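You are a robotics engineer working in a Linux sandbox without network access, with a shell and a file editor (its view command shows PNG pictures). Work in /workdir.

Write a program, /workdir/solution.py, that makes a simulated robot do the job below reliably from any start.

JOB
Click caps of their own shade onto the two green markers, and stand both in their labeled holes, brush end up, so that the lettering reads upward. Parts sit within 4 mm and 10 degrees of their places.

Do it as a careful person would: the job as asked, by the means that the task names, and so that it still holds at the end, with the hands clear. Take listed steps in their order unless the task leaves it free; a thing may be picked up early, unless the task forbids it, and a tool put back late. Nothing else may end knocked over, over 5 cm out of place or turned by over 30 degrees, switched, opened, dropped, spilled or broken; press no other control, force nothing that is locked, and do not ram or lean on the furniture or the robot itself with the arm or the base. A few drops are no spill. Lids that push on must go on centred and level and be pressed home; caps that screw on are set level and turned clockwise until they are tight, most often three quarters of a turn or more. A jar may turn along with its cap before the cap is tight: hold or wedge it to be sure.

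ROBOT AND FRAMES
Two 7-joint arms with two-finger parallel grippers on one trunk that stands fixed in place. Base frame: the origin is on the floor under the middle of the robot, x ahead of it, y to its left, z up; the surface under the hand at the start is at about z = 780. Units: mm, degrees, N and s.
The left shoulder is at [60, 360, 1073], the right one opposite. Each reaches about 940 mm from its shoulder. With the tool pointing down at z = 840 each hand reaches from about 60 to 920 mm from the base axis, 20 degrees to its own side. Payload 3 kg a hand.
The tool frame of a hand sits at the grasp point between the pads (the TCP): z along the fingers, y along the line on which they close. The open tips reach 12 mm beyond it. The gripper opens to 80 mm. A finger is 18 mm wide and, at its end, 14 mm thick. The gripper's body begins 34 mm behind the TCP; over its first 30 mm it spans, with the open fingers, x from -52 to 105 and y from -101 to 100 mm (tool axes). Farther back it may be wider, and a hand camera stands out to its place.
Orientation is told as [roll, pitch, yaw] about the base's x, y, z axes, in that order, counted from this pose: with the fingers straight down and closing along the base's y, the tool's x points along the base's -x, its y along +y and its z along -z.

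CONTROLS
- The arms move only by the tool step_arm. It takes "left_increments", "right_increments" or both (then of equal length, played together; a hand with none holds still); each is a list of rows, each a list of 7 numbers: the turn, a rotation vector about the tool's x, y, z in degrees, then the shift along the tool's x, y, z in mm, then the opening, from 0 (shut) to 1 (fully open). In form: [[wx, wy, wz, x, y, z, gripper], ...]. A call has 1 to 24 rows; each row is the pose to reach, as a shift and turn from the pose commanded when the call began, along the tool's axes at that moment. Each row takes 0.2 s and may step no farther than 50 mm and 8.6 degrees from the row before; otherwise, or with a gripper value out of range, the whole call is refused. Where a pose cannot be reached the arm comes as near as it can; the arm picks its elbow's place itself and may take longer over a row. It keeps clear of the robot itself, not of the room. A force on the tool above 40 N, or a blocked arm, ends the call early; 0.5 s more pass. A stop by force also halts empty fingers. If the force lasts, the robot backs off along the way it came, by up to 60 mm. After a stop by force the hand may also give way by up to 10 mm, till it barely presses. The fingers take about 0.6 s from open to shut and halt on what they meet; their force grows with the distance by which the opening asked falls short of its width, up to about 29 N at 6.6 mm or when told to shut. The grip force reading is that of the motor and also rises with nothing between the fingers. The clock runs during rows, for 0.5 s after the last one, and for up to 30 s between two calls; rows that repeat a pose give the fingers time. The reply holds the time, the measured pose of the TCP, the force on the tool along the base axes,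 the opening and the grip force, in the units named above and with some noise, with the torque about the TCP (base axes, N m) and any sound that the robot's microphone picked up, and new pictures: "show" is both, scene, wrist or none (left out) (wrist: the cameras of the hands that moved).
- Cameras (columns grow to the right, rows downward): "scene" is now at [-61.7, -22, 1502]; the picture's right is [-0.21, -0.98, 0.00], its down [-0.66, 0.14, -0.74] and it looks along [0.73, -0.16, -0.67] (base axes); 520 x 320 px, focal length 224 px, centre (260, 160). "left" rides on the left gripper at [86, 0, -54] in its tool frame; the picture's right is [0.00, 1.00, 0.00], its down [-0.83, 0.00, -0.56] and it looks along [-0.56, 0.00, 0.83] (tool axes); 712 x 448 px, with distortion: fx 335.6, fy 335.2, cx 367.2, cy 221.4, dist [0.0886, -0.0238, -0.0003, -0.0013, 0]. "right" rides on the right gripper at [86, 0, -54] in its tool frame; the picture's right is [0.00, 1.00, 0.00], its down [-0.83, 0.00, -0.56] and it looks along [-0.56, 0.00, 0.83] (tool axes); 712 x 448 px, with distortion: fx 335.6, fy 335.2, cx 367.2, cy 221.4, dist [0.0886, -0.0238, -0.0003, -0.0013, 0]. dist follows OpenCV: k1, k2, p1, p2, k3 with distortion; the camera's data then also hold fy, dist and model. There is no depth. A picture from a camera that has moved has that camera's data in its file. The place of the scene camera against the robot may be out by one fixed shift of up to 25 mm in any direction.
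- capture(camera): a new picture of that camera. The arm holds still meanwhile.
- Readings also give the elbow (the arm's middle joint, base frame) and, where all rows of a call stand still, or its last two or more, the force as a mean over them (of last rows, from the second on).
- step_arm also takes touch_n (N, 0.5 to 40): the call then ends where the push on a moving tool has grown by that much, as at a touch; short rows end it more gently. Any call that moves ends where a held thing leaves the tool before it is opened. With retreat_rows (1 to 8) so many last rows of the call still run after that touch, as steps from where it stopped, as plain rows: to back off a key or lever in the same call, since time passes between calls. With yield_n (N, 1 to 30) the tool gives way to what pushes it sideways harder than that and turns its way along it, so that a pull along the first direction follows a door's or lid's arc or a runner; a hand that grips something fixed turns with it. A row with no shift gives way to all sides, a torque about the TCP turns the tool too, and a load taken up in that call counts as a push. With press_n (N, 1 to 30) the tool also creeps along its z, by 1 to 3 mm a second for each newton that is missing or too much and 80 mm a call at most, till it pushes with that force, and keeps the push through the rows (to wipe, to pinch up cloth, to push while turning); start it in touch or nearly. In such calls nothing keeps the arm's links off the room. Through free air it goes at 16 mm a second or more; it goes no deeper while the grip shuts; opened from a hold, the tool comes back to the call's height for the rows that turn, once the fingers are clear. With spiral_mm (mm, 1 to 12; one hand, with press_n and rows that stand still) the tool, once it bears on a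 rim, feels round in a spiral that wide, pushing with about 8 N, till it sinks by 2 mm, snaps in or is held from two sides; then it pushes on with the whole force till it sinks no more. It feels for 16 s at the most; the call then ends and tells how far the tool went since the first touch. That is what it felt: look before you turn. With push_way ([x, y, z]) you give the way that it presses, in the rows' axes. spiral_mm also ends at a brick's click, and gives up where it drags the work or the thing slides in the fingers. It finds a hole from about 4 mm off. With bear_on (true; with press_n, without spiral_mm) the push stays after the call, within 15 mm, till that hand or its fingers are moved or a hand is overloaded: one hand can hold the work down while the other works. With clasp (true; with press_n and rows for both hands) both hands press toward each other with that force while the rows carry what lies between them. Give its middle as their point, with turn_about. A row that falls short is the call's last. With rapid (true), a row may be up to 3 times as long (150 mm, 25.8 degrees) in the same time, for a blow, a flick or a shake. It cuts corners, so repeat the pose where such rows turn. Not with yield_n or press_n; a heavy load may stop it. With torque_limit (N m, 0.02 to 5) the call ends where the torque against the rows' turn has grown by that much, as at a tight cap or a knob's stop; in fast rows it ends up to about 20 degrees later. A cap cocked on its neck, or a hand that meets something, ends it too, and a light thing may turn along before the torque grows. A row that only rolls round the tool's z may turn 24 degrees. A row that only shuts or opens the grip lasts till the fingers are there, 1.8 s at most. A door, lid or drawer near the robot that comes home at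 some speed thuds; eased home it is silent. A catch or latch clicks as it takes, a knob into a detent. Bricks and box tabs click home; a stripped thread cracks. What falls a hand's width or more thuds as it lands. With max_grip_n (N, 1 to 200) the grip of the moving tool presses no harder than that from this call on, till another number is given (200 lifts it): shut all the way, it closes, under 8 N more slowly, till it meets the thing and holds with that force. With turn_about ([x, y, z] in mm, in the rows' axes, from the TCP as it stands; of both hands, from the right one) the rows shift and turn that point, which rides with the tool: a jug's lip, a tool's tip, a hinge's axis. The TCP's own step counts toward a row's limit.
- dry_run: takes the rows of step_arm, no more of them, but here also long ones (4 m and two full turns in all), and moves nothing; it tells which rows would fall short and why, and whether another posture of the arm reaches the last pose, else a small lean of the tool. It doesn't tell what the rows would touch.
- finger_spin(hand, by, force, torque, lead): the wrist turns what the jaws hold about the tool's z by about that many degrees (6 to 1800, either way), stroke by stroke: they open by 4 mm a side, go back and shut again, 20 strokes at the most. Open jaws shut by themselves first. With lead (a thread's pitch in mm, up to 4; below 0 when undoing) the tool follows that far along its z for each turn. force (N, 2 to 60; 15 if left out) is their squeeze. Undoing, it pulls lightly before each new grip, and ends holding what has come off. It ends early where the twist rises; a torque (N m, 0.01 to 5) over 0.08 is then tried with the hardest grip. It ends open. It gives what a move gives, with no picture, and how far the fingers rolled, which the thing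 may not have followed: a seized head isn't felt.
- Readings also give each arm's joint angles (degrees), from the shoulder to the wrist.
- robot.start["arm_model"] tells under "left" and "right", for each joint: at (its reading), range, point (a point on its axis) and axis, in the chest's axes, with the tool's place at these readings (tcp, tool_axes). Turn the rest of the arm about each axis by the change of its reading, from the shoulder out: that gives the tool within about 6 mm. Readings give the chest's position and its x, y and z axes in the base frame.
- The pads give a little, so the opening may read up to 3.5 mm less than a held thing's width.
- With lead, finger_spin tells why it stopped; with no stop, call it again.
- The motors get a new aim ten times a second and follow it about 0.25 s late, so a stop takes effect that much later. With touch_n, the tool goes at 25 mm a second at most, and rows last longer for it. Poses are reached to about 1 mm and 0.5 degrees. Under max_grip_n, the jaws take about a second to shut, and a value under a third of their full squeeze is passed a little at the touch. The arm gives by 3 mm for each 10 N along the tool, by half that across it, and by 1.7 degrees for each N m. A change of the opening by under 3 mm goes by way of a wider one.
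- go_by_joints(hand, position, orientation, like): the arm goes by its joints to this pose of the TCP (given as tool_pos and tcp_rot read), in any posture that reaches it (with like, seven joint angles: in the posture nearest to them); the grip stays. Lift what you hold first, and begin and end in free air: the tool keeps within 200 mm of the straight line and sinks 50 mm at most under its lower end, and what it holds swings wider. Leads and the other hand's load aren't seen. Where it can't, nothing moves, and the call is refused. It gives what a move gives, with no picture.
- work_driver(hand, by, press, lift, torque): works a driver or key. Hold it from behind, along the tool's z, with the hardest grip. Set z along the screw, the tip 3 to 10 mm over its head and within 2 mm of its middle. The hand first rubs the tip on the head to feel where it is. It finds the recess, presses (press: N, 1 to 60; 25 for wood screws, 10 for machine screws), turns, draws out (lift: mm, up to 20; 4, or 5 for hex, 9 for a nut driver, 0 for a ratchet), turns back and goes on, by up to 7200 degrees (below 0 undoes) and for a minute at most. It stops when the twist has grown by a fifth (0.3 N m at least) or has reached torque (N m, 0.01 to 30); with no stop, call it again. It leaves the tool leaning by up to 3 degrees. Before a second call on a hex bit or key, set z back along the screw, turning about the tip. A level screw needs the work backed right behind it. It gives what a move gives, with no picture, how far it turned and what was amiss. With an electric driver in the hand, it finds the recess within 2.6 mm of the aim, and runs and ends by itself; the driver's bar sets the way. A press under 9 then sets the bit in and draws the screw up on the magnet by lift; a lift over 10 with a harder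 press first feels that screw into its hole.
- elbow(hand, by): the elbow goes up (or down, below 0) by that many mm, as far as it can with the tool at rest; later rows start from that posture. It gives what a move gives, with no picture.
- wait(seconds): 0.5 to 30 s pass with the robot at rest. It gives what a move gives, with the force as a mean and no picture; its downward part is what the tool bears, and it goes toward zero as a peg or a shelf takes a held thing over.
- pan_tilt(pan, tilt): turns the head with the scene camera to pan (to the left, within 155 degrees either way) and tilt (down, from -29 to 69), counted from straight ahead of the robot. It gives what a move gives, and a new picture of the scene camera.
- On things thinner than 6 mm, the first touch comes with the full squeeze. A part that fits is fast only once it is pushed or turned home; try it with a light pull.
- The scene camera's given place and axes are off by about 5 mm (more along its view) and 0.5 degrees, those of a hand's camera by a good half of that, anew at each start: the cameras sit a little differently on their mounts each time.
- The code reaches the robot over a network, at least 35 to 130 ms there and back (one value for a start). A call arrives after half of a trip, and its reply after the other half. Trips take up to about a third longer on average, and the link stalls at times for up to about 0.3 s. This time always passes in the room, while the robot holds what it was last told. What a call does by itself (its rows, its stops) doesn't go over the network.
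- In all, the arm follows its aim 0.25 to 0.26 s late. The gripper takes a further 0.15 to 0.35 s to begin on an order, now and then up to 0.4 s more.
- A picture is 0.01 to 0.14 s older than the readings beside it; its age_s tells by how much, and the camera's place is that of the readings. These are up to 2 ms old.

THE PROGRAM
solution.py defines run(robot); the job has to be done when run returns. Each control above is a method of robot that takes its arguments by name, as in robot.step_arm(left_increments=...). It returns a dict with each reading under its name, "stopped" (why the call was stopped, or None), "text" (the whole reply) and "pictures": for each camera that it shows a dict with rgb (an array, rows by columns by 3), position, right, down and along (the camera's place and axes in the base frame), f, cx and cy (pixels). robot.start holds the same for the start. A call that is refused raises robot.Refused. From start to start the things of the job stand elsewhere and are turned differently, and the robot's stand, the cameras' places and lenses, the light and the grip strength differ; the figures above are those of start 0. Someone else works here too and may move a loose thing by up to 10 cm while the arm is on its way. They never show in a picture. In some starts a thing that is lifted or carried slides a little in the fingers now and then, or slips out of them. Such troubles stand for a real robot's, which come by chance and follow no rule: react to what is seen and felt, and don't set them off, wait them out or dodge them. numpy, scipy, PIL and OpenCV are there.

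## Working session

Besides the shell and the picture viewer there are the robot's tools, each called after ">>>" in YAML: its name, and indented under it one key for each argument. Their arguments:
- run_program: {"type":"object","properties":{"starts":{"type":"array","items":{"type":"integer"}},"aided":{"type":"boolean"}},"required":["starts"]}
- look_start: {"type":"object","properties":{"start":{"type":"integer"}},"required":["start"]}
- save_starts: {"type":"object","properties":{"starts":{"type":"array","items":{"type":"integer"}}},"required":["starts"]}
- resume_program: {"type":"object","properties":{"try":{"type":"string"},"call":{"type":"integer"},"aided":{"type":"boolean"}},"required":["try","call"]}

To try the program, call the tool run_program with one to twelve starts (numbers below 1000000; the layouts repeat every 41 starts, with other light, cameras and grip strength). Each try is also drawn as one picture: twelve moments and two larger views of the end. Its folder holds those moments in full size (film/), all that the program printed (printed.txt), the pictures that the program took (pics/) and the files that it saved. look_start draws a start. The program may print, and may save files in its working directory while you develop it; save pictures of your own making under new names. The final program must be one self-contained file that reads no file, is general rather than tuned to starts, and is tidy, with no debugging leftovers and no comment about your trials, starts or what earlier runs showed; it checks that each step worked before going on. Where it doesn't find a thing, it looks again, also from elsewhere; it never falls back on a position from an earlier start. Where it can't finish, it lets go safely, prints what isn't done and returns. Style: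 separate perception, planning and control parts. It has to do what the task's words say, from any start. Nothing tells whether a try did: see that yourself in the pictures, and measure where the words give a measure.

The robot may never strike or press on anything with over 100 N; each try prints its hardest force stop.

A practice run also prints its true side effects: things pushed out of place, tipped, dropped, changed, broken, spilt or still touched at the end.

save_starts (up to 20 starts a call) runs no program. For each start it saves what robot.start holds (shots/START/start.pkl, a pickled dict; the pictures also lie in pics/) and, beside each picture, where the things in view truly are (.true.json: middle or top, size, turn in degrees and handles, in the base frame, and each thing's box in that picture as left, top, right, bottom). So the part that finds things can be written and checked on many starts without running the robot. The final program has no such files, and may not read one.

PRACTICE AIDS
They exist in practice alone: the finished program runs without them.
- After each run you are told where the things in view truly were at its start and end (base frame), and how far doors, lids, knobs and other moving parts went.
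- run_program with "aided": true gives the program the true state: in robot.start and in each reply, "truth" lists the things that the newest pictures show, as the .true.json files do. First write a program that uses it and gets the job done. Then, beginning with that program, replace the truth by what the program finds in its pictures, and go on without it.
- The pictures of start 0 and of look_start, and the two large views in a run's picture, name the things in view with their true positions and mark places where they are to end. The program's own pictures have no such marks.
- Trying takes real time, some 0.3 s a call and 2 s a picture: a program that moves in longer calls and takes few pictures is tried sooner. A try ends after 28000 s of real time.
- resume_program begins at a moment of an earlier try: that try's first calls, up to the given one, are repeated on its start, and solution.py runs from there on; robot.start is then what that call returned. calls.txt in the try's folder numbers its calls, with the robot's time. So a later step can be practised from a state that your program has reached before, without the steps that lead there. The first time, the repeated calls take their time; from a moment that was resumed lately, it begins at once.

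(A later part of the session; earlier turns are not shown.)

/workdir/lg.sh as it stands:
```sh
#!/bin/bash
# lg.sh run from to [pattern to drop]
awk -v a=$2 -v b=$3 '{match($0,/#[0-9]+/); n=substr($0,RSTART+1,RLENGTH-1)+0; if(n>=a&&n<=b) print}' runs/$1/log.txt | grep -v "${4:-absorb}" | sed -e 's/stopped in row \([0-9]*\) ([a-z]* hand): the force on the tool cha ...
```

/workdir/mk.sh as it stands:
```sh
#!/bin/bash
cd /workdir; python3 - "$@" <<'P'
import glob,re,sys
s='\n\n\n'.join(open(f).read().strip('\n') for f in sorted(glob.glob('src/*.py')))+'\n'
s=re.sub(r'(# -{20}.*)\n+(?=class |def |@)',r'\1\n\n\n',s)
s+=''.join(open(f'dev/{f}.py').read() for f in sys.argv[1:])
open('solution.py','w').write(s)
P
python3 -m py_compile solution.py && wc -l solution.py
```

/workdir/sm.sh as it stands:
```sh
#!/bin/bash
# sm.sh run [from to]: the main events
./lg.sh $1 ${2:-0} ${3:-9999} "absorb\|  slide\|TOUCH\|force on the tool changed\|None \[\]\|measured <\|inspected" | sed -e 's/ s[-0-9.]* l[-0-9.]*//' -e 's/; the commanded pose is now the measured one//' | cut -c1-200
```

>>> run_program:
  starts: [1,3,8,7]
  aided: true

```text
start 1: the program ran to its end; ended at 825 s after 423 calls; force stops 0; side effects: none; picture: runs/032_start1/film.png
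truly, at the start (base frame, mm): light green marker middle [586.0, -204.0, 790.0], turned 166.0 degrees; dark green marker middle [663.0, 141.0, 786.0], turned -123.0 degrees; light green brush tip cap middle [640.0, 70.0, 787.0], turned 54.0 degrees; light green fine tip cap middle [749.0, 174.0, 787.0], turned 57.0 degrees; dark green brush tip cap middle [536.0, 152.0, 797.0], turned -87.0 degrees; wooden marker stand middle [560.0, 262.0, 803.0], turned -90.0 degrees; spray button middle [580.0, 525.0, 892.0], slid to -0.0 (shut 0.0, open 6.0); stamp scrubber middle [575.0, 390.0, 786.0], turned -88.0 degrees; grid paper pad middle [592.0, -114.0, 782.0], turned -83.0 degrees; square punch lever middle [804.0, -350.0, 833.0], turned to -0.0 degrees (shut 0.0, open 20.0); turtle card strip middle [582.0, -82.0, 784.0]; white card panel middle [598.0, -345.0, 780.0]; dark green fine tip cap middle [598.0, 182.0, 787.0], turned 57.0 degrees; stamp cleaner spray middle [580.0, 525.0, 830.0], turned -90.0 degrees; turtle stamp case lid middle [839.0, -129.0, 794.0], turned to -0.0 degrees (shut 0.0, open 178.0); square punch middle [805.0, -350.0, 803.0], turned -90.0 degrees
truly, at the end (base frame, mm): light green marker middle [560.0, 242.0, 884.0], turned 180.0 degrees; dark green marker middle [560.0, 281.0, 884.0], turned -180.0 degrees; light green brush tip cap middle [559.0, 242.0, 931.0], turned 0.0 degrees; dark green brush tip cap middle [560.0, 281.0, 931.0], turned 1.0 degrees; stamp cleaner spray middle [580.0, 525.0, 830.0], turned -90.0 degrees; stamp scrubber middle [575.0, 390.0, 786.0], turned -88.0 degrees; green card strip middle [590.0, -460.0, 780.0]; white card panel middle [598.0, -345.0, 780.0]; dark green fine tip cap middle [560.0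, 281.0, 807.0], turned 0.0 degrees; gift box lid middle [575.0, 690.0, 816.0], turned -84.0 degrees; wooden marker stand middle [560.0, 262.0, 803.0], turned -90.0 degrees; gift box middle [575.0, 690.0, 800.0], turned -84.0 degrees; dotted embossing plate middle [575.0, -625.0, 783.0], turned -88.0 degrees; star stamp middle [695.0, 455.0, 789.0], turned -70.0 degrees; flower stamp middle [700.0, 375.0, 789.0], turned -100.0 degrees; thanks stamp middle [695.0, 285.0, 789.0], turned -82.0 degrees
truly, parts that move: spray button slides from 0 (shut) to 6 (open) mm: -0 at the start, -0 to -0 on the way, -0 at the end; square punch lever turns from 0 (shut) to 20 (open) degrees: -0 at the start, -0 to -0 on the way, -0 at the end; turtle stamp case lid turns from 0 (shut) to 178 (open) degrees: -0 at the start, -0 to -0 on the way, -0 at the end; square punch ram slides from 0 (shut) to 8 (open) mm: -0 at the start, -0 to -0 on the way, -0 at the end; embossing machine crank turns from 0 (shut) to 360 (open) degrees: -0 at the start, -0 to -0 on the way, -0 at the end

start 3: the program ran to its end; ended at 809 s after 411 calls; force stops 0; side effects: none; picture: runs/032_start3/film.png
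truly, at the start (base frame, mm): light green marker middle [518.0, -229.0, 790.0], turned 140.0 degrees; dark green marker middle [668.0, 89.0, 786.0], turned -124.0 degrees; light green brush tip cap middle [690.0, -9.0, 787.0], turned 28.0 degrees; light green fine tip cap middle [739.0, 128.0, 787.0], turned 39.0 degrees; dark green brush tip cap middle [541.0, 103.0, 797.0], turned -88.0 degrees; wooden marker stand middle [560.0, 212.0, 803.0], turned -90.0 degrees; spray button middle [580.0, 475.0, 892.0], slid to -0.0 (shut 0.0, open 6.0); stamp scrubber middle [575.0, 340.0, 786.0], turned -88.0 degrees; thanks stamp middle [695.0, 235.0, 789.0], turned -82.0 degrees; dark green fine tip cap middle [604.0, 132.0, 787.0], turned 56.0 degrees; flower stamp middle [700.0, 325.0, 789.0], turned -100.0 degrees; grid paper pad middle [564.0, -152.0, 782.0], turned -110.0 degrees; turtle card strip middle [570.0, -119.0, 784.0]; stamp cleaner spray middle [580.0, 475.0, 830.0], turned -90.0 degrees; star stamp middle [695.0, 405.0, 789.0], turned -70.0 degrees; black ink pad lid middle [815.0, 205.0, 794.0], turned -86.0 degrees
truly, at the end (base frame, mm): light green marker middle [560.0, 192.0, 884.0], turned -180.0 degrees; dark green marker middle [560.0, 233.0, 884.0], turned 175.0 degrees; light green brush tip cap middle [560.0, 192.0, 931.0], turned 0.0 degrees; dark green brush tip cap middle [560.0, 233.0, 931.0], turned -4.0 degrees; stamp cleaner spray middle [580.0, 475.0, 830.0], turned -90.0 degrees; stamp scrubber middle [575.0, 340.0, 786.0], turned -88.0 degrees; white card panel middle [598.0, -395.0, 780.0]; green card strip middle [590.0, -510.0, 780.0]; dark green fine tip cap middle [560.0, 233.0, 807.0], turned -5.0 degrees; gift box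 lid middle [575.0, 640.0, 816.0], turned -84.0 degrees; wooden marker stand middle [560.0, 212.0, 803.0], turned -90.0 degrees; gift box middle [575.0, 640.0, 800.0], turned -84.0 degrees; star stamp middle [695.0, 405.0, 789.0], turned -70.0 degrees; dotted embossing plate middle [575.0, -675.0, 783.0], turned -88.0 degrees; flower stamp middle [700.0, 325.0, 789.0], turned -100.0 degrees; grid paper pad middle [564.0, -152.0, 782.0], turned -110.0 degrees
truly, parts that move: spray button slides from 0 (shut) to 6 (open) mm: -0 at the start, -0 to -0 on the way, -0 at the end; turtle stamp case lid turns from 0 (shut) to 178 (open) degrees: -0 at the start, -0 to -0 on the way, -0 at the end; square punch lever turns from 0 (shut) to 20 (open) degrees: -0 at the start, -0 to -0 on the way, -0 at the end; square punch ram slides from 0 (shut) to 8 (open) mm: -0 at the start, -0 to -0 on the way, -0 at the end; embossing machine crank turns from 0 (shut) to 360 (open) degrees: -0 at the start, -0 to -0 on the way, -0 at the end

start 8: the program ran to its end; ended at 875 s after 447 calls; force stops 0; side effects: none; picture: runs/032_start8/film.png
truly, at the start (base frame, mm): light green marker middle [632.0, -231.0, 790.0], turned 174.0 degrees; dark green marker middle [724.0, 88.0, 786.0], turned -129.0 degrees; light green brush tip cap middle [649.0, 48.0, 787.0], turned 62.0 degrees; light green fine tip cap middle [795.0, 108.0, 787.0], turned 66.0 degrees; dark green brush tip cap middle [599.0, 113.0, 797.0], turned -93.0 degrees; wooden marker stand middle [610.0, 212.0, 803.0], turned -90.0 degrees; turtle card strip middle [612.0, -110.0, 784.0]; grid paper pad middle [626.0, -141.0, 782.0], turned -76.0 degrees; spray button middle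 [630.0, 475.0, 892.0], slid to -0.0 (shut 0.0, open 6.0); stamp scrubber middle [625.0, 340.0, 786.0], turned -88.0 degrees; dark green fine tip cap middle [664.0, 137.0, 787.0], turned 51.0 degrees; thanks stamp middle [745.0, 235.0, 789.0], turned -82.0 degrees; stamp cleaner spray middle [630.0, 475.0, 830.0], turned -90.0 degrees; flower stamp middle [750.0, 325.0, 789.0], turned -100.0 degrees; turtle stamp middle [844.0, -29.0, 789.0], turned -40.0 degrees; white card panel middle [648.0, -395.0, 780.0]
truly, at the end (base frame, mm): light green marker middle [610.0, 193.0, 884.0], turned 180.0 degrees; dark green marker middle [610.0, 231.0, 884.0], turned -180.0 degrees; light green brush tip cap middle [610.0, 193.0, 931.0], turned 0.0 degrees; dark green brush tip cap middle [610.0, 231.0, 931.0], turned 90.0 degrees; stamp cleaner spray middle [630.0, 475.0, 830.0], turned -90.0 degrees; stamp scrubber middle [625.0, 340.0, 786.0], turned -88.0 degrees; white card panel middle [648.0, -395.0, 780.0]; green card strip middle [640.0, -510.0, 780.0]; dark green fine tip cap middle [610.0, 231.0, 807.0], turned 0.0 degrees; gift box lid middle [625.0, 640.0, 816.0], turned -84.0 degrees; wooden marker stand middle [610.0, 212.0, 803.0], turned -90.0 degrees; gift box middle [625.0, 640.0, 800.0], turned -84.0 degrees; star stamp middle [745.0, 405.0, 789.0], turned -70.0 degrees; flower stamp middle [750.0, 325.0, 789.0], turned -100.0 degrees; dotted embossing plate middle [625.0, -675.0, 783.0], turned -88.0 degrees; grid paper pad middle [626.0, -141.0, 782.0], turned -76.0 degrees
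truly, parts that move: spray button slides from 0 (shut) to 6 (open) mm: -0 at the start, -0 to -0 on the way, -0 at the end; turtle stamp case lid turns from 0 (shut) to 178 (open) degrees: -0 at the start, -0 to -0 on the way, -0 at the end; square punch lever turns from 0 (shut) to 20 (open) degrees: -0 at the start, -0 to -0 on the way, -0 at the end; square punch ram slides from 0 (shut) to 8 (open) mm: -0 at the start, -0 to -0 on the way, -0 at the end
Setback: something slipped out of the right hand

start 7: the program ran to its end; ended at 837 s after 433 calls; force stops 0; side effects: none; picture: runs/032_start7/film.png
truly, at the start (base frame, mm): light green marker middle [580.0, -223.0, 790.0], turned 153.0 degrees; dark green marker middle [671.0, 78.0, 786.0], turned -126.0 degrees; light green brush tip cap middle [698.0, 31.0, 787.0], turned 41.0 degrees; light green fine tip cap middle [742.0, 128.0, 787.0], turned 28.0 degrees; dark green brush tip cap middle [545.0, 95.0, 797.0], turned -90.0 degrees; spray button middle [580.0, 475.0, 892.0], slid to -0.0 (shut 0.0, open 6.0); wooden marker stand middle [560.0, 212.0, 803.0], turned -90.0 degrees; grid paper pad middle [608.0, -137.0, 782.0], turned -97.0 degrees; stamp scrubber middle [575.0, 340.0, 786.0], turned -88.0 degrees; turtle card strip middle [606.0, -103.0, 784.0]; stamp cleaner spray middle [580.0, 475.0, 830.0], turned -90.0 degrees; flower stamp middle [700.0, 325.0, 789.0], turned -100.0 degrees; thanks stamp middle [695.0, 235.0, 789.0], turned -82.0 degrees; dark green fine tip cap middle [609.0, 122.0, 787.0], turned 54.0 degrees; star stamp middle [695.0, 405.0, 789.0], turned -70.0 degrees; white card panel middle [598.0, -395.0, 780.0]
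truly, at the end (base frame, mm): light green marker middle [560.0, 192.0, 884.0], turned -180.0 degrees; dark green marker middle [561.0, 232.0, 884.0], turned 180.0 degrees; light green brush tip cap middle [560.0, 192.0, 931.0], turned 0.0 degrees; dark green brush tip cap middle [561.0, 232.0, 931.0], turned 0.0 degrees; stamp cleaner spray middle [580.0, 475.0, 830.0], turned -90.0 degrees; stamp scrubber middle [575.0, 340.0, 786.0], turned -88.0 degrees; white card panel middle [598.0, -395.0, 780.0]; green card strip middle [590.0, -510.0, 780.0]; dark green fine tip cap middle [561.0, 232.0, 807.0], turned 0.0 degrees; gift box lid middle [575.0, 640.0, 816.0], turned -84.0 degrees; wooden marker stand middle [560.0, 212.0, 803.0], turned -90.0 degrees; gift box middle [575.0, 640.0, 800.0], turned -84.0 degrees; star stamp middle [695.0, 405.0, 789.0], turned -70.0 degrees; dotted embossing plate middle [575.0, -675.0, 783.0], turned -88.0 degrees; flower stamp middle [700.0, 325.0, 789.0], turned -100.0 degrees; thanks stamp middle [695.0, 235.0, 789.0], turned -82.0 degrees
truly, parts that move: spray button slides from 0 (shut) to 6 (open) mm: -0 at the start, -0 to -0 on the way, -0 at the end; turtle stamp case lid turns from 0 (shut) to 178 (open) degrees: -0 at the start, -0 to -0 on the way, -0 at the end; square punch lever turns from 0 (shut) to 20 (open) degrees: -0 at the start, -0 to -0 on the way, -0 at the end; square punch ram slides from 0 (shut) to 8 (open) mm: -0 at the start, -0 to -0 on the way, -0 at the end; embossing machine crank turns from 0 (shut) to 360 (open) degrees: -0 at the start, -0 to -0 on the way, -0 at the end
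```

```bash
cd /workdir; for r in 032_start1 032_start3 032_start8 032_start7; do echo $r; ./sm.sh $r | grep -A5 "case" | cut -c1-150; done; ./sm.sh 032_start8 | grep -B4 -A8 slipped\ at | cut -c1-170
```

```text
032_start1
[22s #6] case (180, [-24, 5, 0], 20)
[22s #6] pick left <dark marker [650.1 149.3 787.5] h147 c[1]> move
[65s #23] picked <dark marker [650. 148. 862.2] h-33 up-0.01 c[-1] grip[17.5 -0. 6.1] a-179.9 b-0.0> 12.3
[180s #69] examine [514.8 265.9 786.5]
[195s #77] pick left <dark marker [489.1 266.1 814. ] h0 up0.35 c[-1]> cap
[224s #88] picked <dark marker [488.3 265.9 889. ] h0 up0.35 c[-1] grip[19.5 0. 9.2] a-179.9 b-0.0> 12.4
032_start3
[58s #18] case (20, [-47, -17, 0], 0)
[58s #18] pick left <dark marker [655.2 97.4 787.5] h146 c[1]> move
[101s #37] picked <dark marker [655.1 96.6 861. ] h-34 up-0.01 c[-1] grip[17.6 -0. 7.3] a179.8 b-0.0> 12.6
[213s #83] examine [573.8 232. 786.5]
[225s #89] pick left <dark marker [560.3 212.5 832. ] h20 up-0.01 c[-1]> cap
[260s #101] picked <dark marker [560.3 212.9 906.7] h20 c[-1] grip[17.7 -0. 6.2] a-180.0 b-0.0> 12.5
032_start8
[22s #6] case (180, [-24, 5, 0], 20)
[22s #6] pick left <dark marker [713.5 97.6 787.5] h141 c[1]> move
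[67s #24] picked <dark marker [711.6 97.5 861.3] h-39 c[-1] grip[18.8 -0. 7.5] a-179.6 b-0.0> 12.6
[179s #70] examine [554.3 226. 786.5]
[188s #75] pick left <dark marker [539.4 216.6 814.6] h180 up-0.35 c[1]> cap
[220s #87] picked <dark marker [539.4 216.4 889.8] h-0 up0.35 c[-1] grip[18.6 0. 8.5] a-180.0 b-0.0> 12.3
032_start7
[22s #6] case (20, [-47, -17, 0], 0)
[22s #6] pick left <dark marker [658.9 85.7 787.5] h144 c[1]> move
[63s #24] picked <dark marker [658.3 87.8 860.7] h-36 up-0.01 c[-1] grip[18.5 0. 7.1] a179.9 b-0.0> 12.6
[175s #71] examine [572.1 230.7 786.5]
[184s #76] bring_near <dark marker [558.6 212.1 831.8] h20 up-0.01 c[-1]>
[184s #76] lay_down left
[220s #87] pick right <dark cap [599.3 113.2 797.5] h86 up-1.00 c[]> cap
[256s #107] picked <dark cap [599.3 112.8 874.2] h177 up-1.00 c[] grip[-0.5 0. 9.1] a90.1 b-0.0> 13.5
[256s #107] click left
[256s #107] meeting cost 21.9 holder [ 561. 13.8 1042.8] [ 0. 0. -1.] capper [ 561. -38.1 1034.8] [0. 1. 0.] z [254.6 194. 193.5 162.8 163.2 254.8 254.8]
[285s #126] slipped at ('right', array([496.1, -28.3, 971.6]), array([ 560.1, -146.8, 1035.2])) front [471. 211. 780.]
[285s #126] !! SETBACK in measure_loads something slipped out of the right hand
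[297s #135] pick right <dark cap [ 593.2 -151.7 786.8] h70 c[]> cap
[330s #150] picked <dark cap [ 587.9 -152.5 866.4] h-109 up-0.01 c[] grip[ 0.4 -0. 7.3] a0.5 b0.0> 12.4
[330s #150] click left
[330s #150] meeting cost 18.7 holder [561. -20.5 989.6] [-0. -1. 0.] capper [561. -36.3 946.3] [0. 1. 0.] z [129.2 168.9 168.3 243.9 269.6 129.8 166.3]
[368s #176] fit_held dark marker [18.6 0. 8.5] a-180.0 b-0.0 -> s0.83 [18.4 0.2 14.8] a-166.8 b0.1>
[368s #176] fit_held dark cap [ 0.4 -0. 7.3] a0.5 b0.0 -> s1.00 [0.1 0.2 7.4] a0.8 b-0.6>
[392s #190] step_arm right [561.1, -28.0, 946.4] F [-1.5, 1.1, -3.6] w 12.3 None ['heard: snap']
```

```bash
cd /workdir; cp -r src old/src_32; ./mk.sh hook
```

```text
2098 solution.py
```

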